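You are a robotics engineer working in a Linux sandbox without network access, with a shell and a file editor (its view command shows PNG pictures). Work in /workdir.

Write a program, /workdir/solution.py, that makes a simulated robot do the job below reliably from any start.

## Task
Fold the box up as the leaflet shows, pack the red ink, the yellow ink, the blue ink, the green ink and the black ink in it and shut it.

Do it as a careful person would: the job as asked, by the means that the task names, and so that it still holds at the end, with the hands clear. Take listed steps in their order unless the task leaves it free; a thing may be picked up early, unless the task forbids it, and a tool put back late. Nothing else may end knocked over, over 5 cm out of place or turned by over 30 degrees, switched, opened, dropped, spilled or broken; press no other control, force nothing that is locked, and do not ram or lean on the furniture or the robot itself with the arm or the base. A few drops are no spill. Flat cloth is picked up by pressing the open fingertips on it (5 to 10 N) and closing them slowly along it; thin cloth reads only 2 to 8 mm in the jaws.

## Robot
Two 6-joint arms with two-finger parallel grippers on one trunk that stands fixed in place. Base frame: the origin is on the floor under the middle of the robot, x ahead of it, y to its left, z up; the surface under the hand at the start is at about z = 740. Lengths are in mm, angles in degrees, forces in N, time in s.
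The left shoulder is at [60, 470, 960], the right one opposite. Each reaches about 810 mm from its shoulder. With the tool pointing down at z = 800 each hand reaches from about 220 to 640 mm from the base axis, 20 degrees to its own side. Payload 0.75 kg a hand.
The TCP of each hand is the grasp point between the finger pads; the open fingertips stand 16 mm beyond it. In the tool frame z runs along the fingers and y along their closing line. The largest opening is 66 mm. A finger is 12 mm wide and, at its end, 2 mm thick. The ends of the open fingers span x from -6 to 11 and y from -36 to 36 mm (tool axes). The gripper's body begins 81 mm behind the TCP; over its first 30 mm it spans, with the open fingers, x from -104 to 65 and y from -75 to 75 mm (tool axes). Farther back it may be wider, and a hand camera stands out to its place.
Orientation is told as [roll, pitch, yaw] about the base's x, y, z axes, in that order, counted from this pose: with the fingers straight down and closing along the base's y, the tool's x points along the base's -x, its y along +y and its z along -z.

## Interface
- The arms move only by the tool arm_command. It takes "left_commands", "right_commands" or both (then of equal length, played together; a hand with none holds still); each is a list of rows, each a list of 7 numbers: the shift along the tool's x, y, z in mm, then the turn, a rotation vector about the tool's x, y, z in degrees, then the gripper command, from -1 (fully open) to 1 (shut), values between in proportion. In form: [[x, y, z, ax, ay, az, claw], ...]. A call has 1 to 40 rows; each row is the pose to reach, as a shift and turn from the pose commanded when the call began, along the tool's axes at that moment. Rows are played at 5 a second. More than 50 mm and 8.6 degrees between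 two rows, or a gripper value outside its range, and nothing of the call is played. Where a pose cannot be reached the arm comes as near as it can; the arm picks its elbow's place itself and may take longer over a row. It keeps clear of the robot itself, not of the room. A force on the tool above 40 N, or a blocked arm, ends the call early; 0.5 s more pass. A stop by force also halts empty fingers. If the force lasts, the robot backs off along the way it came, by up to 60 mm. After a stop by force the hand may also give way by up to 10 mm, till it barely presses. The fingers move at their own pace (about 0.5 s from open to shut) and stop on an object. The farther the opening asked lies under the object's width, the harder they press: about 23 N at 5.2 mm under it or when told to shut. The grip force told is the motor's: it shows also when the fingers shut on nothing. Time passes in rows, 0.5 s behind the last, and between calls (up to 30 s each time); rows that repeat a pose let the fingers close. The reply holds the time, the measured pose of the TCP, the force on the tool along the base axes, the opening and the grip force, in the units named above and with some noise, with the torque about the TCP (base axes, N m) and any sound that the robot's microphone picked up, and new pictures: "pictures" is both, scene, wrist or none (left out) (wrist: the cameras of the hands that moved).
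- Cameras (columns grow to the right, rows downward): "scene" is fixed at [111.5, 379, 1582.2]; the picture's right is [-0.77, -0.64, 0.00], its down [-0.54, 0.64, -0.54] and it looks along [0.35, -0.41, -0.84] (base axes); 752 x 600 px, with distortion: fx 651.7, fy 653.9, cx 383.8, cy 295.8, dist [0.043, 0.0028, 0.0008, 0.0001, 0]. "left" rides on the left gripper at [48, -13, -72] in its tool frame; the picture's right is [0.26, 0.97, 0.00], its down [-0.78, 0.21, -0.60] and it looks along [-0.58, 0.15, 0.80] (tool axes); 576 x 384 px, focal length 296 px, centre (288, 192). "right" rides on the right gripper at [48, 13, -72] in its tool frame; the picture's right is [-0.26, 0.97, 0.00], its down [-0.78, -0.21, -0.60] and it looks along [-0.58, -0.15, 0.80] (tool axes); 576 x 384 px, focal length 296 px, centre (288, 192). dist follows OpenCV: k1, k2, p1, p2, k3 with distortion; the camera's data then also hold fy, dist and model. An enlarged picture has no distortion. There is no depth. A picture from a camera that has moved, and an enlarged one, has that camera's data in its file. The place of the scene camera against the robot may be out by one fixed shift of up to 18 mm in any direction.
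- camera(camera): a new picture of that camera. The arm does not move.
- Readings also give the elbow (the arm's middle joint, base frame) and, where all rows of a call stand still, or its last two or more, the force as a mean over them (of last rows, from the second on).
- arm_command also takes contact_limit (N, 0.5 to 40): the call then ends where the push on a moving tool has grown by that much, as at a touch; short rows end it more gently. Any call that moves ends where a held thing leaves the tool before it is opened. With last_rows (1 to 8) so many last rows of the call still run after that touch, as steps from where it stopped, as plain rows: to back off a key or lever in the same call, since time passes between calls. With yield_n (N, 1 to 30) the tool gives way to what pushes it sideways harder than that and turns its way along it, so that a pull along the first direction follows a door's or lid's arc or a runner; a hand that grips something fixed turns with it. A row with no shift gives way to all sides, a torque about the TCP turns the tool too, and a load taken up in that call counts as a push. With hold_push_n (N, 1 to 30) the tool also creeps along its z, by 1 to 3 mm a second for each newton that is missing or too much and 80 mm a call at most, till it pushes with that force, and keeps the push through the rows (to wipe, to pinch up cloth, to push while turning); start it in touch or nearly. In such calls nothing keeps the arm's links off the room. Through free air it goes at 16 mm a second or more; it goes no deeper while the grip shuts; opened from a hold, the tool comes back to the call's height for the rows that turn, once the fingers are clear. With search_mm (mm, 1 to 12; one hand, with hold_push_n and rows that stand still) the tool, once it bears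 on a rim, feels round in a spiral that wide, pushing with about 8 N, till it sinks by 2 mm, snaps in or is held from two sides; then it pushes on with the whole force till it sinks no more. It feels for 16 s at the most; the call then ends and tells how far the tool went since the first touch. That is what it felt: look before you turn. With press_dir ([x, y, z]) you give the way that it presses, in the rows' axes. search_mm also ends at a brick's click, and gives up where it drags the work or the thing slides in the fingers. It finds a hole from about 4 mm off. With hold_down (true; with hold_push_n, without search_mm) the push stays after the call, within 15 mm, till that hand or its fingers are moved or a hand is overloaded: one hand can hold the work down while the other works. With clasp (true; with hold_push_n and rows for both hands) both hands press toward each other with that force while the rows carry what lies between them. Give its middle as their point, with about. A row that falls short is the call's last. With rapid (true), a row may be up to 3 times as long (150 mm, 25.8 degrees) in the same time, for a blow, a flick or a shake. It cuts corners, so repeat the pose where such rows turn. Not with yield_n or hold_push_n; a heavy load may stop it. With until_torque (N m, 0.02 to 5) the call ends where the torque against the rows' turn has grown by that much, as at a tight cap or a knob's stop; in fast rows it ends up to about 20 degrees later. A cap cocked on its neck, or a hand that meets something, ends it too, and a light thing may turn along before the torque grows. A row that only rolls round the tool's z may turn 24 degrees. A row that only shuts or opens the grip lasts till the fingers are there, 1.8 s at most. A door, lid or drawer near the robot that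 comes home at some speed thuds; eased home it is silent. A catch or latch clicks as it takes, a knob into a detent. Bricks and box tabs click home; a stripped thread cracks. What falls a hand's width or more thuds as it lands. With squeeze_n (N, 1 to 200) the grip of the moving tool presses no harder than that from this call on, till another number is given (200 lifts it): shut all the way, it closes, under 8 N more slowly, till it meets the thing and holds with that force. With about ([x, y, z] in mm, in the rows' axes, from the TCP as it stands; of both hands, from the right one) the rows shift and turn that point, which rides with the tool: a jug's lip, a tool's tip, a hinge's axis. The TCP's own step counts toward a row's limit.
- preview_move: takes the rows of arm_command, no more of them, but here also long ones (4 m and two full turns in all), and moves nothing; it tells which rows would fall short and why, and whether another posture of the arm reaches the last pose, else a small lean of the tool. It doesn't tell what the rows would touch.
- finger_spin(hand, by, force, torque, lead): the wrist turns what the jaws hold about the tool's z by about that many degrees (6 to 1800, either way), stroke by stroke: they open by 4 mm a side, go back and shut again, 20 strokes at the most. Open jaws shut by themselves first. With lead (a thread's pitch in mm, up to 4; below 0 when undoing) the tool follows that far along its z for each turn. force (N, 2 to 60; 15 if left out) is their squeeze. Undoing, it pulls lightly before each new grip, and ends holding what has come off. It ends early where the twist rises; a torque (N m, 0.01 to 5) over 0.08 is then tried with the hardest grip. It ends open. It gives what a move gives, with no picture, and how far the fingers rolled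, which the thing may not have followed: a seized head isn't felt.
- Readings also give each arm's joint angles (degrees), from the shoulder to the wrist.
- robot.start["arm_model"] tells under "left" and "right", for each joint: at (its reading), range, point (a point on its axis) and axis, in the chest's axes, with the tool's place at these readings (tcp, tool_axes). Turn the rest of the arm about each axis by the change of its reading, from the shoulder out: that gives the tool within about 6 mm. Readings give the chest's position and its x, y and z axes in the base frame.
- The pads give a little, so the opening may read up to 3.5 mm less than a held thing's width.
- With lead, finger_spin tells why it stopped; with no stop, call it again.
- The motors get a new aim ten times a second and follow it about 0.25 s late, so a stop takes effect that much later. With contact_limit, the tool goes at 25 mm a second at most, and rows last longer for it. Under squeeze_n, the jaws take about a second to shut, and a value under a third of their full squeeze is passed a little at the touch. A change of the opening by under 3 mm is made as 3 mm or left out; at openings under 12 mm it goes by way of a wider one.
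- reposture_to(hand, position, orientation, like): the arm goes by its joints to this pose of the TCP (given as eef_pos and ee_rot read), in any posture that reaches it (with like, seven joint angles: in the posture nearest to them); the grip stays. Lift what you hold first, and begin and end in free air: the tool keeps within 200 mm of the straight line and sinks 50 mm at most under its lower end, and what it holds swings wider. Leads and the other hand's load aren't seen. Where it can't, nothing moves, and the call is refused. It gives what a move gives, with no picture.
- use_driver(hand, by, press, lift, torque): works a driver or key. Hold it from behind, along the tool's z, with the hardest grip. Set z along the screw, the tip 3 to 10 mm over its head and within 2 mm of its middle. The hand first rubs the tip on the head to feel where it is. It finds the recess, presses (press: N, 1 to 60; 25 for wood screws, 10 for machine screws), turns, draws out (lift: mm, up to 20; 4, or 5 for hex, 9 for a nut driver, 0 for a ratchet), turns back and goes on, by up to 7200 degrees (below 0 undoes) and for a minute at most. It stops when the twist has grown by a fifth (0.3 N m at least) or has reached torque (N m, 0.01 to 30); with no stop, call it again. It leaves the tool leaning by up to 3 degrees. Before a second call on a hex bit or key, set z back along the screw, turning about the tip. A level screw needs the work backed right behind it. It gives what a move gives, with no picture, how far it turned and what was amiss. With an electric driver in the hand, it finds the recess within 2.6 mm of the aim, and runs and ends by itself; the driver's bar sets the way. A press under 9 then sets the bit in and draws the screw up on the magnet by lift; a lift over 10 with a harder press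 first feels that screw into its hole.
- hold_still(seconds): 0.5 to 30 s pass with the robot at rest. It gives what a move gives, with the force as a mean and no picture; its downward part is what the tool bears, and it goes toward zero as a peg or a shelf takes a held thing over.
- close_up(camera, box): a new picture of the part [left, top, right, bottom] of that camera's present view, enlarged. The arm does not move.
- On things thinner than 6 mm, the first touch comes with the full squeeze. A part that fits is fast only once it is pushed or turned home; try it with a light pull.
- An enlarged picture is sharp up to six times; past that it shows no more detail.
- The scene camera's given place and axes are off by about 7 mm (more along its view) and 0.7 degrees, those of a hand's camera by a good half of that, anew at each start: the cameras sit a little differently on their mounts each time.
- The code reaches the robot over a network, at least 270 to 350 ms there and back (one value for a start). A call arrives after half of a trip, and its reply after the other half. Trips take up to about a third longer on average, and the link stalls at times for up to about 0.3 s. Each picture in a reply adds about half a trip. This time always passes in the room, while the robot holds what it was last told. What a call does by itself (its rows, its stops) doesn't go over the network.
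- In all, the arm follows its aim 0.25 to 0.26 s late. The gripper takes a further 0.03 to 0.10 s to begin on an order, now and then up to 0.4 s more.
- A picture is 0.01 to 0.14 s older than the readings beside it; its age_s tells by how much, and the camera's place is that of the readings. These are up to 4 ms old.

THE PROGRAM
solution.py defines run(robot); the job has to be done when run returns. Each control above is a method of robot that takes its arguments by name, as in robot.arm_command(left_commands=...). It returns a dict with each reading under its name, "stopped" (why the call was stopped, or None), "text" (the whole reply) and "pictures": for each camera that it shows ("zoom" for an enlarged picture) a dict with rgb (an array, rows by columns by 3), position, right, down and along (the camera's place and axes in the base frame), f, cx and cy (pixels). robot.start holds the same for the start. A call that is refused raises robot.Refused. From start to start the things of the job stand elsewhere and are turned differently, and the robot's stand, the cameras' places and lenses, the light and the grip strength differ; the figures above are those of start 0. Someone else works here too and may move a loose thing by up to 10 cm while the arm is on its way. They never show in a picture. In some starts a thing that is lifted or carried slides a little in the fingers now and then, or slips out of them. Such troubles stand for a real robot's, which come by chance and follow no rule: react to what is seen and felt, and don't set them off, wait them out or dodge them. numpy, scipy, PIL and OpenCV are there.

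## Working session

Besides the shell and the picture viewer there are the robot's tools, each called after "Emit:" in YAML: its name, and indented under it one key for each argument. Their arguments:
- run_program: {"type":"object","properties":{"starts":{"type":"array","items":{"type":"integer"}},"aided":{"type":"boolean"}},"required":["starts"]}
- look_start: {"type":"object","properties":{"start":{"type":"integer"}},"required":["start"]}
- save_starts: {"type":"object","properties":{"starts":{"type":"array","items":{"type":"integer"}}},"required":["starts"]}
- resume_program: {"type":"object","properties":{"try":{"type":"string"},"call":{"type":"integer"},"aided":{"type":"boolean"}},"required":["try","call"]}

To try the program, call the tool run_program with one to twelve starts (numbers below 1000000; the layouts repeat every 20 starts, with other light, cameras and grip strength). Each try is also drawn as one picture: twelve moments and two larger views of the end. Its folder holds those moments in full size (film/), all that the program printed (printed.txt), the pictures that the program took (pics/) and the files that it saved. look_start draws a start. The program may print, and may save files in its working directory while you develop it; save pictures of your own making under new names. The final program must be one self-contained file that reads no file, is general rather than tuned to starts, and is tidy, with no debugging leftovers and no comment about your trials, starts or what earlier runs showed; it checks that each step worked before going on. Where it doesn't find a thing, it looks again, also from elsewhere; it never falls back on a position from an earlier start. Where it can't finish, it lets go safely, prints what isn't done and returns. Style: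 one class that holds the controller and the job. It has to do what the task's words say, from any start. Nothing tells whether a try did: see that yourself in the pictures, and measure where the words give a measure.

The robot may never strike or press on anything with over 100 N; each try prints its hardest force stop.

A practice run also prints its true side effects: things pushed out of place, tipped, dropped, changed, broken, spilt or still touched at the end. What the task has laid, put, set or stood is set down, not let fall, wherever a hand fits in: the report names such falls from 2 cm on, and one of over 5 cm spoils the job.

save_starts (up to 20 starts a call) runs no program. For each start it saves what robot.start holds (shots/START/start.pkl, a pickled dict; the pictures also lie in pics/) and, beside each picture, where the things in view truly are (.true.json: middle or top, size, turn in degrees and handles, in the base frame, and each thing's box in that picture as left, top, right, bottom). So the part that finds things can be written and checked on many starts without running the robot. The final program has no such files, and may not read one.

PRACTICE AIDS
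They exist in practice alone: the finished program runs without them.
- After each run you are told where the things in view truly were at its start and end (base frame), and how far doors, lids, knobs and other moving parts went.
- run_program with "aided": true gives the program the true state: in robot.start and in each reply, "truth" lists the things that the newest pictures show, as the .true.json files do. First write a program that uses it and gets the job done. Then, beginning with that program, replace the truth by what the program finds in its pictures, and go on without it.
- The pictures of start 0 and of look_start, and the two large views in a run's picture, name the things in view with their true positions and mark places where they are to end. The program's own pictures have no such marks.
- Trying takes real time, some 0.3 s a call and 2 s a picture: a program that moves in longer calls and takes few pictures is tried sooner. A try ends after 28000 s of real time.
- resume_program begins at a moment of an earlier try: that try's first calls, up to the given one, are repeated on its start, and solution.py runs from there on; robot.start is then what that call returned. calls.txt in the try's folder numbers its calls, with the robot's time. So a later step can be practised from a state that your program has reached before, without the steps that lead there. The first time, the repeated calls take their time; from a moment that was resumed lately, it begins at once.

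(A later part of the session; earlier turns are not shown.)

```bash
cd /workdir/dev; cat parts/60_fold*
```

```text
    # ---------------------------------------------------------------- folding the tray

    def scoop(self, hand, name, station, width, attitude, top, setting, pry=(48.3, 26.0), sway=0.0):
        """Pries a flat panel off the table with one finger, bends it past its place and lets the crease set.

        `pry` tells how much of the panel is lifted by its edge, and by what angle, before the finger goes under it.
        The finger leans out by `sway` more as it rises."""
        _, origin, way, _ = PANELS[name]
        frame = pose(np.column_stack([[*way, 0], np.cross(UP, [*way, 0]), UP]), [*np.where(np.abs(way) > 0, origin, station), 0])
        lever, radius, clear, (strip, lifted) = 2.0 + 150.0 / width, 0.69 * width, width - 15, pry

        def point(x, z, push=0.0, lift=0.0, lean=0.0):
            return self.at(pose(turn(frame[:3, 1], lean), apply(frame, [x, 0, z])) @ attitude, FULL_OPEN, frame[:3, :3] @ [-push, 0, lift])

        def arc(distance, angle, inward=0.0, onward=0.0, centre=0.0, lean=0.0):
            c, s = np.cos(np.radians(angle)), np.sin(np.radians(angle))
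            return point(centre + distance * c, low + distance * s, inward * c + onward * s, onward * c - inward * s, lean)

        self.travel(hand, point(width + 14, 50).pose, FULL_OPEN)
        self.check_box()
        self.move(hand, point(width + 9, 8), point(width + 9, 0, lift=-2), step=9)
        low = (inverse(self.box) @ self.where(hand) @ inverse(attitude))[2, 3]
        self.trace(hand, "down", frame, attitude)
        if self.angles.get(name, 0.0) < 12:
            self.move(hand, point(width + 9, low, 2, -3), point(width - 1, low, 4, -3), point(width - 1, low, 13, -3), step=3)
            self.trace(hand, "in", frame, attitude)
            self.move(hand, *[arc(strip - 1, a, 13, min(5.0, 0.5 * a), width - strip) for a in np.linspace(0, lifted, int(lifted / 2.2))], step=6)
            self.trace(hand, "pried", frame, attitude)
            self.wait(1.5)
            self.move(hand, arc(strip, lifted - 2, centre=width - strip), arc(strip + 10, lifted - 6, centre=width - strip),
                      point(width + 8, 8), point(width + 8, low + 1), step=9)
            self.trace(hand, "popped", frame, attitude)
        self.move(hand, point(width - 4, low + 1, 1), point(width - 5, low + 1, 4), step=5)
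        self.trace(hand, "under", frame, attitude)
        self.move(hand, *[arc(np.interp(a, [0, 50], [width - 6, radius]), a, np.interp(a, [30, 70, 105, 130], [5, 0, 0, 4]),
                              lever * np.interp(a, [70, 130], [1, 1.6]), lean=sway * ramp(a, 5, 28)) for a in np.linspace(7, top, int(top / 7))], step=12)
        self.trace(hand, "top", frame, attitude)
        self.wait(setting)
        self.move(hand, *[arc(radius, a, lean=sway) for a in np.linspace(top, 90, 5)],
                  point(0.8 * clear, clear + 4, lean=sway), point(0.9 * clear, clear + 37, lean=sway), step=14)
        self.move(hand, self.rise(hand, 130))

    def fold_side(self, side):
        """Stands a side up with the right hand while the left holds the floor down."""
        name, spot = SIDES[side] + " side", (-4, -52)
        self.stand_by()
        if self.holding["left"] == spot and not self.lies_at(name, 8.0):
            self.slide(["left"], self.station(name), 13.0)
            self.find_box()
        self.bring(name)
        if not self.holding["left"]:
            self.stand_by()
        self.hold("left", spot, facing(108, 50), (7 * side, 0, -22), 48.0)
        if side < 0:
            self.scoop("right", name, 30, 48.3, scooping((-1, 0), 15), 148, 15)
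        else:
            self.scoop("right", name, 42, 48.3, scooping((1, 0), 14, 3, 15), 142, 15)
        self.find_box(name)

    def hold_for_ears(self, side):
        spot = (-30, -160) if side > 0 else (45, -160)
        self.bring("near side" if side > 0 else "far ears")
        if self.holding["left"] != spot:
            self.stand_by()
        self.hold("left", spot, facing(80, 50, -90), (0, 0, -16))

    def fold_ear(self, side, end):
        """Sweeps an ear round into the box with a fingertip of the right hand, low down, and lets the crease set."""
        wall, ear = SIDES[side] + " side", f"{SIDES[side]} {ENDS[end]} ear"
        finger, opening, top = 1 if side < 0 < end else -1, 34.0, 140.0

        def point(angle, push=0.0, gap=0.0, lift=0.0):
            panel = panel_poses({wall: np.interp(angle, [0, 70], [min(self.angles[wall], 82), 76]), ear: angle})[ear]
            facing_panel = panel_poses({wall: 80.0, ear: np.clip(angle, 15, 125)})[ear]
            attitude = pose(facing_panel[:3, :3]) @ aim([0, 0, 0], [-side, 0, 0.1], [0, 0, finger]) @ shift(y=finger * opening / 2)
            touch = self.at(shift(*apply(panel, [side * (104.0 + lift), end * 112.0, -gap - 1.0])) @ attitude, opening, push * panel[:3, 2])
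            return touch._replace(pose=self.within_reach("right", touch.pose)) if lift else touch

        self.hold_for_ears(side)
        self.travel("right", point(0, gap=20, lift=60).pose, opening, 110)
        self.check_box()
        self.move("right", point(0, gap=20, lift=50), point(0, gap=18, lift=5), point(0, gap=2), *[point(a, 3) for a in np.linspace(10, 40, 4)], step=10)
        self.move("right", *[point(a, 3) for a in np.linspace(50, top, 10)], step=12)
        self.trace("right", "ear")
        self.wait(SETTING_TIME)
        self.move("right", *[point(a) for a in np.linspace(top - 15, 85, 4)], point(85, gap=14), point(85, gap=14, lift=60), step=16)
        self.move("right", self.rise("right", 130))
        self.find_box(ear, wall)

    def nudge_side(self, side):
        """Pushes a side upright, so that it comes to rest as high as its crease lets it."""
        attitude = scooping((side, 0), 12)
        self.hold_for_ears(side)
        self.travel("right", self.box @ shift(side * 128, 0, 36) @ attitude, FULL_OPEN)
        self.move("right", self.at(shift(side * 91, 0, 36) @ attitude, None, (-3 * side, 0, 0)), step=8)
        self.trace("right", "nudged")
        self.wait(2)
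        self.move("right", self.at(shift(side * 115, 0, 36) @ attitude), self.rise("right", 120), step=12)
        self.find_box(SIDES[side] + " side")

    def wait_in_front(self):
        self.travel("left", self.box @ shift(0, -200, 150) @ facing(90, 60), FULL_OPEN)

    def hold_for_front(self, station):
        """Holds the floor down with the right hand, at a station."""
        if self.holding["right"] != (0, 20):
            self.wait_in_front()
        self.hold("right", (0, 20), facing(270, 48, 90), (0, 0, -12))
        if not self.lies_at(station, 20.0):
            self.slide(["right"], self.station(station))

    def raise_front(self):
        """Scoops the front wall up with the left hand."""
        if self.angles.get("front wall", 0.0) < 5:
            self.bring("front wall")
        self.hold_for_front("front wall")
        self.lean_on("right", (0, -4, -18))
        self.scoop("left", "front wall", 0, 101.7, scooping((0, -1), 17), 86, SETTING_TIME, (52.0, 40.0), 22.0)
        self.angles.update({name: max(self.angles.get(name, 0.0), bend) for name, bend in (("wall top", 9.0), ("inner wall", 5.0))})
        self.find_box("front wall")

    def straddle(self, y, z, opening, lean=0.0, force=(0.0, 0.0, 0.0)):
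        """A waypoint for the left hand astride the front wall, from the place of its inner fingertip."""
        return self.at(shift(48, y, z) @ scooping((0, -1), lean, opening=opening) @ shift(y=opening), opening, force)

    def jaws(self, wall, top, inner, lean, opening, push=0.0, gap=0.0, along=30.0):
        """A waypoint with the left hand's inner fingertip on the inner wall, for the three creases' angles."""
        panel = panel_poses(dict(zip(ROLL, (wall, top, inner))))["inner wall"]
        return self.straddle(*apply(panel, [0, -127.0 - along, -gap])[1:], opening, lean, push * panel[:3, 2])

    def meet_inner_wall(self, lean, opening):
        """Brings the left hand's inner fingertip up to the inner wall, as that stands now."""
        near = lambda: self.jaws(*[self.angles.get(name, 0.0) for name in ROLL], lean, opening, 0, 8, 28)
        self.travel("left", shift(y=30) @ near().pose, opening, 140)
        self.check_box()
        self.move("left", near(), step=8)

    def crease_wall_top(self):
        """Bends the front wall at its top. One finger of the right hand holds the floor down, and the other backs the wall."""
        if not self.lies_at("roll", 20.0):
            self.hold_for_front("roll")
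        self.wait_in_front()
        self.hold("right", (0, -58), facing(270, 45, 90) @ shift(y=21.5), (0, -4, -18), 43.0)
        self.meet_inner_wall(42, 16)
        self.move("left", *[self.jaws(*w) for w in BENDING if w[1] > self.angles.get("wall top", 0.0)], step=6)
        self.trace("left", "bent")
        self.wait(SETTING_TIME)
        self.move("left", self.jaws(55, 30, 5, 34, 16, 0, 4, 22), self.jaws(44, 25, 5, 34, 16, 0, 20), self.rise("left", 130), step=10)
        self.angles.update({"wall top": 32.0, "inner wall": 4.0})
        self.find_box("wall top")

    def roll_front(self):
        """Rolls the front wall over the ears between the left hand's fingers and wipes it down till its tabs click."""
        self.hold_for_front("roll")
        self.lean_on("right", (0, -4, -18))
        way = [w for w in ROLLING if sum(w[:3]) > sum(self.angles.get(name, 0.0) for name in ROLL) + 8 or w[0] > 82]
        self.meet_inner_wall(*way[0][3:5])
        self.move("left", *[self.jaws(*w) for w in way], step=6)
        self.trace("left", "rolled")
        attitude, self.holding["right"] = facing(275, 48, 90), (0, 62)
        self.move("right", self.target("right"), *[self.at(shift(0, y, z) @ attitude) for y, z in ((40, 15), (62, 12), (62, 5))],
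                  self.at(shift(0, 62, 5) @ attitude, None, (0, 0, -9)), step=10)
        self.wipe_tabs_home()
        self.let_go("left")
        self.let_go("right")
        self.find_box(*ROLL[:1 if self.clicks else 3])
        if self.angles["front wall"] < 80:
            self.clicks, self.set_creases = 0, set()

    def wipe_tabs_home(self):
        """Pinches the rolled wall and wipes its inner side down, harder each time, till both tabs have clicked."""
        self.holding["left"], grasp = "wall", [self.straddle(*w) for w in PINCHING]
        for _ in range(4):
            with suppress(Stopped):
                self.move("left", *grasp, step=5)
                self.lean_on("right", (0, 0, -3))
                self.wait(1)
                self.trace("left", "pinched")
                if self.reading["left_opening"] > 18:
                    return
                for force in (10, 16, 22):
                    if self.clicks < 2:
                        self.move("left", self.straddle(-67, 5, 2, 0, (0, -5, -force)))
                        self.wait(1)
                        self.trace("left", f"wiped {force}")
            if self.clicks < 2:
                self.move("left", self.straddle(-67, 5, 2), self.straddle(-58, 7, 20), self.straddle(-58, 14, 20), step=5)
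            if self.clicks >= 2:
                return
            grasp = [self.straddle(-66, 14, 2)]
```

```bash
cd /workdir/dev; cat parts/00_head.py parts/05_blank.py parts/10_arm.py
```

```text
"""Folds a roll-end mailer box from its flat blank, packs five ink pots in it and shuts it."""
from collections import Counter, namedtuple
from contextlib import suppress
from itertools import product

import cv2
import numpy as np
from scipy.ndimage import gaussian_filter, map_coordinates
from scipy.optimize import least_squares, minimize
from scipy.spatial import cKDTree
from scipy.spatial.transform import Rotation

HANDS = ("left", "right")
OTHER = {"left": "right", "right": "left"}
UP = np.array([0.0, 0.0, 1.0])

# Arm: link lengths (mm); joint limits, how far a pose may ask for more, the easy range, and the lag that friction causes (degrees).
UPPER_ARM = np.array([59.55, 0.0, 300.0])
FOREARM = 300.0
WRIST_TO_TCP = 199.7
JOINT_LOW = np.array([-170.0, -100.0, 16.0, -171.0, -101.0, -171.0])
JOINT_HIGH = np.array([170.0, 68.0, 174.0, 171.0, 122.0, 171.0])
JOINT_SLACK = np.array([0.0, 0.0, 0.0, 0.0, 0.0, 20.0])
EASY_LOW = np.array([-165.0, -95.0, 36.0, -105.0, 14.0, -166.0])
EASY_HIGH = np.array([165.0, 67.0, 169.0, 105.0, 117.0, 166.0])
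JOINT_SIGN = {"left": np.array([-1, 1, 1, -1, 1, -1]), "right": np.ones(6)}
JOINT_LAG = np.array([0.13, 0.44, 0.3, 0.14, 0.27, 0.13])
JOINT_STIFFNESS = np.array([200.0, 240.0, 300.0, 150.0, 200.0, 20.0])
NOMINAL_TOOL = np.array([[1, 0, 0, 2.3], [0, 1, 0, 0], [0, 0, 1, 16.0], [0, 0, 0, 1]])
FULL_OPEN = 66.0
CARD = 3.0
POT_RADIUS, POT_HEIGHT = 21.0, 21.0
# How high a pot is carried: over the other pots, and over the box's walls.
LOW_CARRY, HIGH_CARRY = 36.0, 68.0
SETTING_TIME = 7.0
LEAFLET_LEAN = 25.0
# The table's colour as logarithms of red, green and blue over green.
TABLE_TINT = np.array([-0.16, 0.0, -0.13])
# The part of the table in the arms' reach, as a grid of points.
MAP_STEP = 2.0
TABLE_MAP = np.stack(np.meshgrid(np.arange(180, 760, MAP_STEP), np.arange(-420, 420, MAP_STEP), 0.0, indexing="ij"), -1)[:, :, 0]
INKS = ("red", "yellow", "blue", "green", "black")
# Where a hand looks at the blank from: swivel, dip, roll and distance.
BLANK_LOOKOUTS = ((0, 70, 0, 230), (35, 55, 60, 170), (-40, 60, -70, 170), (0, 45, 100, 150), (20, 75, -100, 130), (-25, 50, 20, 120))
# Where a hand looks for the pots from: x, y and the azimuth of its fingers.
INK_LOOKOUTS = (("left", 430, 90, -70), ("left", 480, 200, -20), ("left", 400, -60, -80), ("left", 330, 150, -110), ("right", 440, -130, 60))
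# Where the box's floor lies for each stage of the work, so that both arms reach what they need.
STATIONS = {"far side": (360, -180), "near side": (424, -175), "far ears": (355, -205), "front wall": (345, -185),
            "roll": (340, -100), "lid": (365, -80)}

# A pose of the fingertips, with the opening to have there and the force to push with.
Waypoint = namedtuple("Waypoint", "pose opening force", defaults=(None, (0.0, 0.0, 0.0)))


def unit(v):
    v = np.asarray(v, float)
    return v / np.linalg.norm(v)


def turn(axis, degrees):
    """Rotation matrix about an axis (0, 1, 2 or a vector)."""
    x, y, z = np.eye(3)[axis] if np.isscalar(axis) else unit(axis)
    cross = np.array([[0, -z, y], [z, 0, -x], [-y, x, 0]])
    a = np.radians(degrees)
    return np.eye(3) + np.sin(a) * cross + (1 - np.cos(a)) * cross @ cross


def pose(rotation=None, position=(0, 0, 0)):
    m = np.eye(4)
    if rotation is not None:
        m[:3, :3] = rotation
    m[:3, 3] = position
    return m


def shift(x=0.0, y=0.0, z=0.0):
    return pose(None, (x, y, z))


def small_pose(v):
    """Pose from a shift (mm) and a rotation vector (degrees)."""
    return pose(Rotation.from_rotvec(v[3:6], degrees=True).as_matrix(), v[:3])


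def hinge(point, axis, degrees):
    r = turn(axis, degrees)
    return pose(r, np.asarray(point) - r @ point)


def inverse(m):
    return pose(m[:3, :3].T, -m[:3, :3].T @ m[:3, 3])


def apply(m, points):
    return np.asarray(points, float) @ m[:3, :3].T + m[:3, 3]


def rotation_vector(r):
    return Rotation.from_matrix(r[:3, :3]).as_rotvec(degrees=True)


def blend(a, b, s):
    r = Rotation.from_rotvec(s * rotation_vector(inverse(a) @ b), degrees=True).as_matrix()
    return pose(a[:3, :3] @ r, a[:3, 3] + s * (b[:3, 3] - a[:3, 3]))


def aim(position, along, closing):
    """Hand pose from the fingertips' place, the way they point and their closing line."""
    z = unit(along)
    y = unit(np.asarray(closing, float) - z * (z @ closing))
    return pose(np.column_stack([np.cross(y, z), y, z]), position)


def heading(azimuth, dip):
    """Unit vector at an azimuth, pointing down by dip degrees."""
    a, d = np.radians([azimuth, dip])
    return np.array([np.cos(a) * np.cos(d), np.sin(a) * np.cos(d), -np.sin(d)])


def facing(azimuth, dip, roll=0.0):
    """Hand attitude with the fingers along a heading; without roll they close along a level line."""
    return aim([0, 0, 0], heading(azimuth, dip), heading(azimuth + 90, 0)) @ pose(turn(2, roll))


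def scooping(way, lean, tilt=0.0, twist=0.0, opening=FULL_OPEN):
    """Hand pose with one open fingertip at the origin, its inner face turned against `way` and up by `lean`."""
    inward = -turn(2, twist) @ [*way, 0.0]
    face = turn(np.cross(inward, UP), lean) @ inward
    along = turn(face, tilt) @ turn(np.cross(inward, UP), lean) @ -UP
    return aim([0, 0, 0], along, -face) @ shift(y=-opening / 2)


def block(low, high, spacing=8.0):
    """Points that fill a block."""
    axes = [np.linspace(a, b, 2 + int(abs(b - a) / spacing)) for a, b in zip(low, high)]
    return np.stack(np.meshgrid(*axes), -1).reshape(-1, 3)


def hand_shape(opening):
    """Points on the fingers and the body of a hand, from the point between the fingertips."""
    fingers = [(x, side * (opening / 2 + y), -back) for side in (-1, 1) for back in np.arange(0, 76, 4.0)
               for x in np.linspace(-4.8 - 0.34 * back, 4.8 + 0.3 * back, 3 + int(back / 12)) for y in (0.09 * back, 2.7 + 0.31 * back)]
    return np.vstack([fingers, block((-24, -75, -125), (20, 75, -97), 14), block((-22, -opening / 2 - 22, -97), (20, opening / 2 + 22, -75), 14),
                      block((-107, -24, -152), (-60, 24, -108), 16), block((20, -25, -110), (64, 25, -84), 14), block((-32, -36, -235), (28, 36, -150), 20)])


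def clearance(tree, hand_pose, shape, enough):
    """How far a hand stays from the points of a search tree, up to `enough` mm."""
    return min(tree.query(apply(hand_pose, shape), distance_upper_bound=enough)[0].min(), enough)


def ramp(value, low, high):
    return np.clip((value - low) / (high - low), 0, 1)


def correlation(a, b):
    a, b = a - a.mean(), b - b.mean()
    return a @ b / np.sqrt((a @ a) * (b @ b) + 1e-9)


def yaw_of(m):
    return np.degrees(np.arctan2(m[1, 0], m[0, 0]))


def wrap(degrees):
    return (degrees + 180.0) % 360.0 - 180.0


class GiveUp(Exception):
    """A step cannot be finished."""


class OutOfReach(GiveUp):
    """A planned pose lies outside the arm's range."""


class Stopped(GiveUp):
    """The robot ended a move early."""


# The blank, lying flat. Origin: under the middle of its floor; y runs from the front to the lid.
HALF_OUTLINE = np.array([
    (0, -173.2), (33, -173.2), (34.8, -176.2), (66.3, -176.2), (68, -173.2), (86, -173.2), (89, -126.4), (89, -120.8),
    (93, -120.8), (93, -75.5), (92, -71.5), (92, -69), (95, -69), (95, -128.7), (127.8, -128.7), (138, -109), (138, -69),
    (139.8, -69), (139.8, 69), (138, 69), (138, 104.5), (128, 124.3), (95, 124.3), (95, 69), (91.5, 69), (91.5, 120.9),
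    (87.6, 120.9), (87.6, 127), (95, 128.5), (105.5, 136), (117, 150.5), (127.3, 171), (127.3, 232), (87.6, 247),
    (87.6, 254.5), (82.5, 254.5), (70.7, 293.9)])
OUTLINE = np.vstack([HALF_OUTLINE, (HALF_OUTLINE * [-1, 1])[:0:-1]])
SLOTS = [np.array([(a, -63.6), (b, -63.6), (b, -68.2), (a, -68.2)]) for a, b in ((32, 69), (-69, -32))]


def edge_points(polygons, spacing, shortest=8.0):
    """Points along the polygons' sides, on the card's upper face, and the outward normals there."""
    points, normals = [], []
    for polygon in polygons:
        for a, b in zip(polygon, np.roll(polygon, -1, 0)):
            length = np.linalg.norm(b - a)
            if length >= shortest:
                way = (b - a) / length
                for s in np.linspace(2.5, length - 2.5, max(2, int(length / spacing))):
                    points.append([*(a + way * s), CARD])
                    normals.append([way[1], -way[0], 0.0])
    return np.array(points), np.array(normals)


def mirrored(half):
    return np.vstack([half, (np.array(half) * [-1, 1])[::-1]])


def side_panels(name, s):
    flip = lambda points: (np.array(points, float) * [s, 1])[::s]
    return {
        f"{name} side": ("floor", (91.5 * s, 0), (s, 0), flip([(91.5, -69), (139.8, -69), (139.8, 69), (91.5, 69)])),
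        f"{name} front ear": (f"{name} side", (116 * s, -68), (0, -1), flip([(95, -68), (95, -128.7), (127.8, -128.7), (138, -109), (138, -68)])),
        f"{name} back ear": (f"{name} side", (116 * s, 68), (0, 1), flip([(95, 68), (138, 68), (138, 104.5), (128, 124.3), (95, 124.3)])),
        f"{name} wing": ("lid", (86.7 * s, 200), (s, 0), flip([(86.7, 127), (95, 128.5), (105.5, 136), (117, 150.5), (127.3, 171), (127.3, 232), (86.7, 247)])),
    }


# Each panel: its parent, a point on its crease, the way it extends from there, and its outline.
PANELS = {
    "floor": (None, (0, 0), (1, 0), mirrored([(91.5, -71.5), (91.5, 71.5)])),
    "front wall": ("floor", (0, -71.5), (0, -1), mirrored([(93, -119.6), (93, -71.5)])),
    "wall top": ("front wall", (0, -119.6), (0, -1), mirrored([(89, -126.4), (89, -119.6)])),
    "inner wall": ("wall top", (0, -126.4), (0, -1), mirrored([(33, -173.2), (34.8, -176.2), (66.3, -176.2), (68, -173.2), (86, -173.2), (89, -126.4)])),
    "back wall": ("floor", (0, 71.5), (0, 1), mirrored([(91.5, 71.5), (91.5, 119.5)])),
    "lid": ("back wall", (0, 119.5), (0, 1), mirrored([(86.7, 119.5), (86.7, 253)])),
    "flap": ("lid", (0, 253), (0, 1), mirrored([(82.9, 253), (70.7, 293.9)])),
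    **side_panels("near", 1), **side_panels("far", -1)}


def panel_poses(angles):
    """Where each panel lies in the box's frame, for the creases' angles (0 where none is given)."""
    poses = {"floor": np.eye(4)}
    for name, (parent, point, way, _) in PANELS.items():
        if parent:
            poses[name] = poses[parent] @ hinge([*point, CARD / 2], np.cross([*way, 0], UP), angles.get(name, 0.0))
    return poses


def panel_map():
    """The flat blank at one pixel to the millimetre, with each panel's number."""
    image = np.full((2 * MAP_CENTRE, 2 * MAP_CENTRE), -1, np.int16)
    for number, (_, _, _, outline) in enumerate(PANELS.values()):
        cv2.fillPoly(image, [np.round(outline + MAP_CENTRE).astype(np.int32)], number)
    return image


def panel_edges():
    """Points on all panels' edges, their outward normals, their panels and the creases they lie on (else 0)."""
    rows = []
    for number, (name, (_, _, _, outline)) in enumerate(PANELS.items()):
        points, normals = edge_points([outline] + SLOTS * (name == "floor"), 4.0, 4.5)
        points[:, 2], crease = CARD / 2, np.zeros(len(points), int)
        for other, (child, (parent, point, way, shape)) in enumerate(PANELS.items()):
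            if parent and name in (parent, child):
                along = np.array([way[1], way[0]])
                crease[(np.abs((points[:, :2] - point) @ way) < 1.5) & (points[:, :2] @ along > (shape @ along).min())
                       & (points[:, :2] @ along < (shape @ along).max())] = other
        rows.append((points, normals, np.full(len(points), number), crease))
    return [np.concatenate(column) for column in zip(*rows)]


def moved_by(name):
    """The creases that a panel hangs on."""
    return [name] + moved_by(PANELS[name][0]) if PANELS[name][0] else []


MAP_CENTRE = 300
PANEL_MAP = panel_map()
EDGE_POINTS, EDGE_NORMALS, EDGE_PANELS, EDGE_CREASES = panel_edges()
CREASES = list(PANELS)[1:]
RANGES = {"back wall": (0, 98), "lid": (-11, 100), "front wall": (0, 98)}
HANGS_ON = np.array([[crease in moved_by(name) for crease in CREASES] for name in PANELS])
SIDES, ENDS = {1: "near", -1: "far"}, {1: "back", -1: "front"}
# The angles of the tray's creases once the tabs are in their slots.
LOCKED = {"front wall": 90.0, "wall top": 82.0, "inner wall": 98.0, "near side": 89.0, "far side": 89.0, "near front ear": 90.0, "far front ear": 90.0}

# The left hand's ways in bending and rolling the front wall: these creases' angles, its lean, opening and push,
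# its gap to the card, and how far along the inner wall it bears.
ROLL = ("front wall", "wall top", "inner wall")
BENDING = ((54, 3, 2, 42, 16, 1, 4, 22), (60, 11, 7, 40, 16, 6, 3, 20), (60, 26, 10, 38, 16, 8, 3, 19), (60, 42, 12, 36, 16, 8, 3, 19),
           (60, 60, 14, 34, 16, 8, 2, 19))
ROLLING = ((56, 40, 7, 30, 38, 1, 3), (64, 52, 10, 28, 42, 2, 3), (68, 66, 12, 25, 48, 4, 2), (73, 80, 13, 22, 54, 5, 1),
           (81, 90, 16, 18, 54, 5), (84, 94, 35, 12, 48, 6), (86, 94, 58, 6, 40, 6))
# And on from there till it pinches the wall: its inner fingertip's y and z, its opening, lean and force.
PINCHING = ((-44, 21, 40, 3, (0, -2, 0)), (-39, 14, 40, 0, (0, 2, -3)), (-39, 7, 40, 0, (0, 0, -1)), (-48, 7, 30, 0, (0, -3, 0)),
            (-56, 7, 19, 0, (0, -2, 0)), (-64, 7, 2))
# The pots' places in the box.
SEATS = ((42, 28), (-42, 28), (42, -26), (-42, -26), (0, 1))


class InkBoxPacker:
    """The controller of both arms and the job."""

    def __init__(self, robot):
        self.robot = robot
        self.reading = robot.start
        chest = np.array(robot.start["chest position"])
        self.shoulder = {h: chest + robot.start["arm_model"][h]["point"][1] for h in HANDS}
        self.offset = {h: np.zeros(6) for h in HANDS}
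        self.tool = {h: NOMINAL_TOOL for h in HANDS}
        self.mount = {h: inverse(self.read_tcp(h)) @ self.camera_pose(robot.start["pictures"][h]) for h in HANDS}
        self.command = {h: self.read_tcp(h) for h in HANDS}
        self.goal = {h: self.read_joints(h) for h in HANDS}
        self.lead = {h: np.zeros(6) for h in HANDS}
        self.force = {h: np.zeros(3) for h in HANDS}
        self.opening = {h: FULL_OPEN for h in HANDS}
        self.scene = {k: v for k, v in robot.start["pictures"]["scene"].items() if k != "rgb"}
        self.scene_pose = self.camera_pose(self.scene)
        self.balance = {camera: (0.02, np.zeros(3, np.float32)) for camera in (*HANDS, "scene")}
        self.table, self.leaflet = 740.0, (560.0, 160.0)
        self.box, self.angles, self.set_creases = None, {}, set()
        self.holding, self.wall_grip = {h: None for h in HANDS}, None
        self.inks, self.packed, self.clicks, self.tries = {}, set(), 0, Counter()
        self.bare = np.zeros(TABLE_MAP.shape[:2], np.uint8)

    # ---------------------------------------------------------------- kinematics

    def read_tcp(self, hand):
        r = Rotation.from_euler("xyz", self.reading[hand + "_ee_rot"], degrees=True).as_matrix()
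        return pose(r @ np.diag([-1.0, 1.0, -1.0]), self.reading[hand + "_eef_pos"])

    def read_joints(self, hand):
        coarse = np.array(self.reading[hand + "_joint angles"])[[0, 1, 3, 4, 5, 6]] * JOINT_SIGN[hand]
        fine = self.solve_joints(hand, self.read_tcp(hand), coarse)
        return fine if fine is not None and np.abs(fine - coarse).max() < 0.5 else coarse

    def links(self, hand, q):
        """Elbow, wrist and the pose of the TCP for the joint angles q."""
        r = turn(2, q[0]) @ turn(1, q[1])
        elbow = self.shoulder[hand] + r @ UPPER_ARM
        r = r @ turn(1, q[2])
        wrist = elbow + FOREARM * r[:, 2]
        r = r @ turn(2, q[3]) @ turn(1, q[4]) @ turn(2, q[5])
        return elbow, wrist, pose(r, wrist + WRIST_TO_TCP * r[:, 2])

    def solve_joints(self, hand, tcp, near):
        """The joint angles nearest to `near` that give this TCP pose, or None."""
        w = tcp[:3, 3] - WRIST_TO_TCP * tcp[:3, 2] - self.shoulder[hand]
        span, upper = np.linalg.norm(w), np.linalg.norm(UPPER_ARM)
        if not 60.0 < span < upper + FOREARM:
            return None
        waist = np.degrees(np.arctan2(w[1], w[0]))
        lean = np.arctan2(np.hypot(w[0], w[1]), w[2])
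        first = lean - np.arccos((upper**2 + span**2 - FOREARM**2) / (2 * upper * span))
        second = np.degrees(lean + np.arccos((FOREARM**2 + span**2 - upper**2) / (2 * FOREARM * span)))
        first = np.degrees(first - np.arctan2(UPPER_ARM[0], UPPER_ARM[2]))
        r = (turn(2, waist) @ turn(1, second)).T @ tcp[:3, :3]
        wrist = np.degrees([np.arctan2(r[1, 2], r[0, 2]), np.arccos(np.clip(r[2, 2], -1, 1)),
                            np.arctan2(r[2, 1], -r[2, 0])])
        options = [near[3:] + wrap(o - near[3:]) for o in (wrist, wrist * [1, -1, 1] + [180, 0, 180])]
        return np.r_[waist, first, second - first, min(options, key=lambda o: np.abs(o - near[3:]).sum())]

    def outward(self, hand, point):
        """The azimuth from a shoulder to a point."""
        return np.degrees(np.arctan2(*(point - self.shoulder[hand])[1::-1]))

    def hand_at(self, hand, q):
        """True pose of the point between the fingertips for the joint readings q."""
        return self.links(hand, q + self.offset[hand])[2] @ self.tool[hand]

    def joints_for(self, hand, target, near):
        q = self.solve_joints(hand, target @ inverse(self.tool[hand]), near + self.offset[hand])
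        if q is not None:
            q = q - self.offset[hand]
            allowed = np.clip(q, JOINT_LOW, JOINT_HIGH)
            if np.all(np.abs(q - allowed) <= JOINT_SLACK):
                return allowed
        raise OutOfReach(f"the {hand} hand cannot reach {np.round(target[:3, 3])}")

    def where(self, hand):
        return self.hand_at(hand, self.read_joints(hand))

    def target(self, hand):
        return self.hand_at(hand, self.goal[hand])

    def give(self, hand, q):
        """How far the joints sag under the arm's weight, and how far friction makes them lag (degrees)."""
        elbow, wrist, tcp = self.links(hand, q)
        outward = heading(q[0], 0.0)
        load = outward @ (elbow - self.shoulder[hand] + 0.62 * (wrist - elbow) + 0.1 * (tcp[:3, 3] - wrist)) / 1000.0
        return np.array([0, 0.19 + 3.14 * load, 0.34, 0, 0.07, 0]), JOINT_LAG + [0, 1.87 * max(load, 0.0), 0, 0, 0, 0]

    def strain(self, hand, q, force):
        """How far the joints' aims must lie beyond q for the fingertips to push with this force."""
        elbow, wrist, _ = self.links(hand, q)
        r, axes = np.eye(3), []
        for axis, angle in zip((2, 1, 1, 2, 1, 2), q):
            axes.append(r[:, axis])
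            r = r @ turn(axis, angle)
        levers = (self.hand_at(hand, q)[:3, 3] - np.array([self.shoulder[hand]] * 2 + [elbow] + [wrist] * 3)) / 1000.0
        return np.degrees((np.cross(axes, levers) @ force) / JOINT_STIFFNESS)

    # ---------------------------------------------------------------- motion

    def plan(self, hand, waypoints, step):
        """Rows of (joint angles, opening, force) along straight lines through the waypoints."""
        q, opening, force = self.goal[hand], self.opening[hand], self.force[hand]
        here, rows = self.hand_at(hand, q), []
        for point in waypoints:
            point = point if isinstance(point, Waypoint) else Waypoint(point)
            wider = 0.0 if point.opening is None else point.opening - opening
            harder = np.asarray(point.force, float) - force
            way = inverse(here) @ point.pose
            count = int(np.ceil(max(np.linalg.norm(way[:3, 3]) / step, np.linalg.norm(rotation_vector(way)) / min(5.5, 0.5 * step),
                                    np.linalg.norm(harder) / 6.0, 0.5)))
            for s in np.arange(1, count + 1) / count:
                q = self.joints_for(hand, blend(here, point.pose, s), q)
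                rows.append((q, opening + s * wider, force + s * harder))
            here, (_, opening, force) = point.pose, rows[-1]
        return rows

    def plan_swing(self, hand, target, opening=None):
        """Rows straight through joint space to the target, for long moves in free air."""
        start, end, count = self.goal[hand], self.posture(hand, target), 1
        while True:
            qs = [start + (end - start) * i / count for i in range(count + 1)]
            tcps = [self.links(hand, q)[2] for q in qs]
            ways = [inverse(a) @ b for a, b in zip(tcps, tcps[1:])]
            excess = max(max(np.linalg.norm(w[:3, 3]) / 28.0, np.linalg.norm(rotation_vector(w)) / 6.0) for w in ways)
            excess = max(excess, np.abs(end - start).max() / count / 10.0)
            if excess <= 1.0:
                return [(q, self.opening[hand] if opening is None else opening, np.zeros(3)) for q in qs[1:]]
            count = max(count + 1, int(count * excess))

    def posture(self, hand, target):
        """Joint angles for a pose, with the wrist bent downward."""
        q = self.solve_joints(hand, target @ inverse(self.tool[hand]), np.array([0, 0, 0, 0, 90.0, 0]))
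        if q is None:
            raise OutOfReach(f"the {hand} hand cannot reach {np.round(target[:3, 3])}")
        if q[4] < 0:
            q[3:] = wrap(q[3:] * [1, -1, 1] + [180, 0, 180])
        return self.joints_for(hand, target, q)

    def play(self, plans, **options):
        """Plays planned rows, with each joint aimed ahead by its sag, lag and strain."""
        count = max(len(rows) for rows in plans.values())
        plans = {h: rows + rows[-1:] * (count - len(rows)) for h, rows in plans.items()}
        for first in range(0, count, 40):
            commands = {}
            for hand, rows in plans.items():
                origin, commands[hand + "_commands"] = inverse(self.command[hand]), []
                for q, opening, force in rows[first:first + 40]:
                    sag, lag = self.give(hand, q)
                    aimed = q + self.strain(hand, q, force)
                    change = aimed - self.goal[hand] - self.strain(hand, self.goal[hand], self.force[hand])
                    self.lead[hand] = np.clip(self.lead[hand] + 3.0 * change, -lag, lag)
                    self.goal[hand], self.opening[hand], self.force[hand] = q, opening, force
                    wanted = self.links(hand, aimed + self.lead[hand] - sag)[2]
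                    way = inverse(self.command[hand]) @ wanted
                    length = max(1.0, np.linalg.norm(way[:3, 3]) / 46.0, np.linalg.norm(rotation_vector(way)) / 8.0)
                    self.command[hand] = blend(self.command[hand], wanted, 1.0 / length)
                    row = origin @ self.command[hand]
                    claw = float(np.clip(1.0 - 2.0 * opening / FULL_OPEN, -1.0, 1.0))
                    commands[hand + "_commands"].append([*map(float, row[:3, 3]), *map(float, rotation_vector(row)), claw])
            self.note(self.robot.arm_command(**commands, **options))
            if self.reading["stopped"] or "short by" in self.reading["text"]:
                for hand in HANDS:
                    self.goal[hand], self.command[hand], self.force[hand] = self.read_joints(hand), self.read_tcp(hand), np.zeros(3)
                raise Stopped(self.reading["stopped"] or "a row fell short")

    def move(self, hand, *waypoints, step=24.0, **options):
        return self.play({hand: self.plan(hand, waypoints, step)}, **options)

    def swing(self, hand, target, opening=None):
        return self.play({hand: self.plan_swing(hand, target, opening)})

    def glide(self, hand, places, target):
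        """Takes the fingertips through places to a pose, with the wrist's joints turning evenly all the way."""
        start, end = self.goal[hand], self.posture(hand, target)
        path = np.array([self.target(hand)[:3, 3], *places, target[:3, 3]])
        lengths = np.r_[0.0, np.cumsum(np.linalg.norm(np.diff(path, axis=0), axis=1))]
        count, rows = 1 + int(max(lengths[-1] / 16.0, np.abs(end - start).max() / 4.5)), []
        for s in np.arange(1, count + 1) / count:
            q, place = start + s * (end - start), [np.interp(s * lengths[-1], lengths, column) for column in path.T]
            q[:3] = least_squares(lambda arm: self.hand_at(hand, np.r_[arm, q[3:]])[:3, 3] - place, q[:3], bounds=(JOINT_LOW[:3], JOINT_HIGH[:3])).x
            rows.append((q, self.opening[hand], np.zeros(3)))
        return self.play({hand: rows})

    def grip(self, hand, opening, rows=3, **options):
        return self.play({hand: [(self.goal[hand], opening, self.force[hand])] * rows}, **options)

    def wait(self, seconds):
        self.note(self.robot.hold_still(seconds=seconds))

    def note(self, reply):
        """Keeps a reply's readings, and takes the tray as locked once its tabs are heard to click."""
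        self.reading = reply
        clicks = sum(line.count("click") for line in reply["text"].splitlines() if line.startswith("heard"))
        if clicks and self.holding["left"] == "wall":
            self.clicks, self.set_creases = self.clicks + clicks, set(LOCKED)
            self.angles.update(LOCKED)

    def anchor(self, hand):
        """Sends the arm to its goal as an absolute pose, so that the pose which rows count from is known."""
        q = self.goal[hand] - self.give(hand, self.goal[hand])[0]
        self.command[hand], self.lead[hand] = self.links(hand, q)[2], np.zeros(6)
        angles = Rotation.from_matrix(self.command[hand][:3, :3] @ np.diag([-1.0, 1.0, -1.0])).as_euler("xyz", degrees=True)
        self.note(self.robot.reposture_to(hand=hand, position=self.command[hand][:3, 3].tolist(), orientation=angles.tolist(),
                                          like=np.insert(q * JOINT_SIGN[hand], 2, 0.0).tolist()))

    def within_reach(self, hand, target):
        """The pose, drawn toward the shoulder as far as the arm needs it to be."""
        wrist = apply(target @ inverse(self.tool[hand]), [0, 0, -WRIST_TO_TCP]) - self.shoulder[hand]
        excess = np.hypot(*wrist[:2]) - np.sqrt(max(592.0**2 - wrist[2] ** 2, 1.0))
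        return shift(*(-max(excess, 0.0) * unit(wrist[:2]))) @ target

    def at_ease(self, hand, target):
        """Whether the arm reaches a pose with room to spare and with its wrist well bent."""
        try:
            q = self.posture(hand, target)
        except OutOfReach:
            return False
        return np.all(q > EASY_LOW) and np.all(q < EASY_HIGH)

    def raised(self, hand, target, height):
        """The pose lifted to a height over the table."""
        lift = self.table + height - target[2, 3]
        return self.within_reach(hand, shift(z=lift) @ target) if lift > 0 else target

    def rise(self, hand, height):
        return Waypoint(self.raised(hand, self.target(hand), height))

    def travel(self, hand, target, opening=None, height=120.0):
        """Takes a hand up, over and down to a pose."""
        self.let_go(hand)
        if self.target(hand)[2, 3] < self.table + height - 10:
            self.move(hand, self.rise(hand, height))
        self.swing(hand, self.raised(hand, target, height), opening)
        if self.table + height > target[2, 3] + 1:
            self.move(hand, target)
        self.check_arrival(hand)

    def check_arrival(self, hand):
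        """Makes sure that a hand in free air is where it was sent."""
        for _ in range(2):
            if np.linalg.norm((self.where(hand) - self.target(hand))[:3, 3]) < 12.0:
                return
            self.wait(1)
        raise GiveUp(f"the {hand} hand has not arrived")

    def park(self, hand):
        """Takes a hand out to its own side, clear of the work."""
        target = shift(330, np.sign(self.shoulder[hand][1]) * 430, self.table + 260) @ facing(0, 90)
        if np.linalg.norm(self.target(hand)[:3, 3] - target[:3, 3]) > 30:
            self.travel(hand, target, FULL_OPEN, 190)
```

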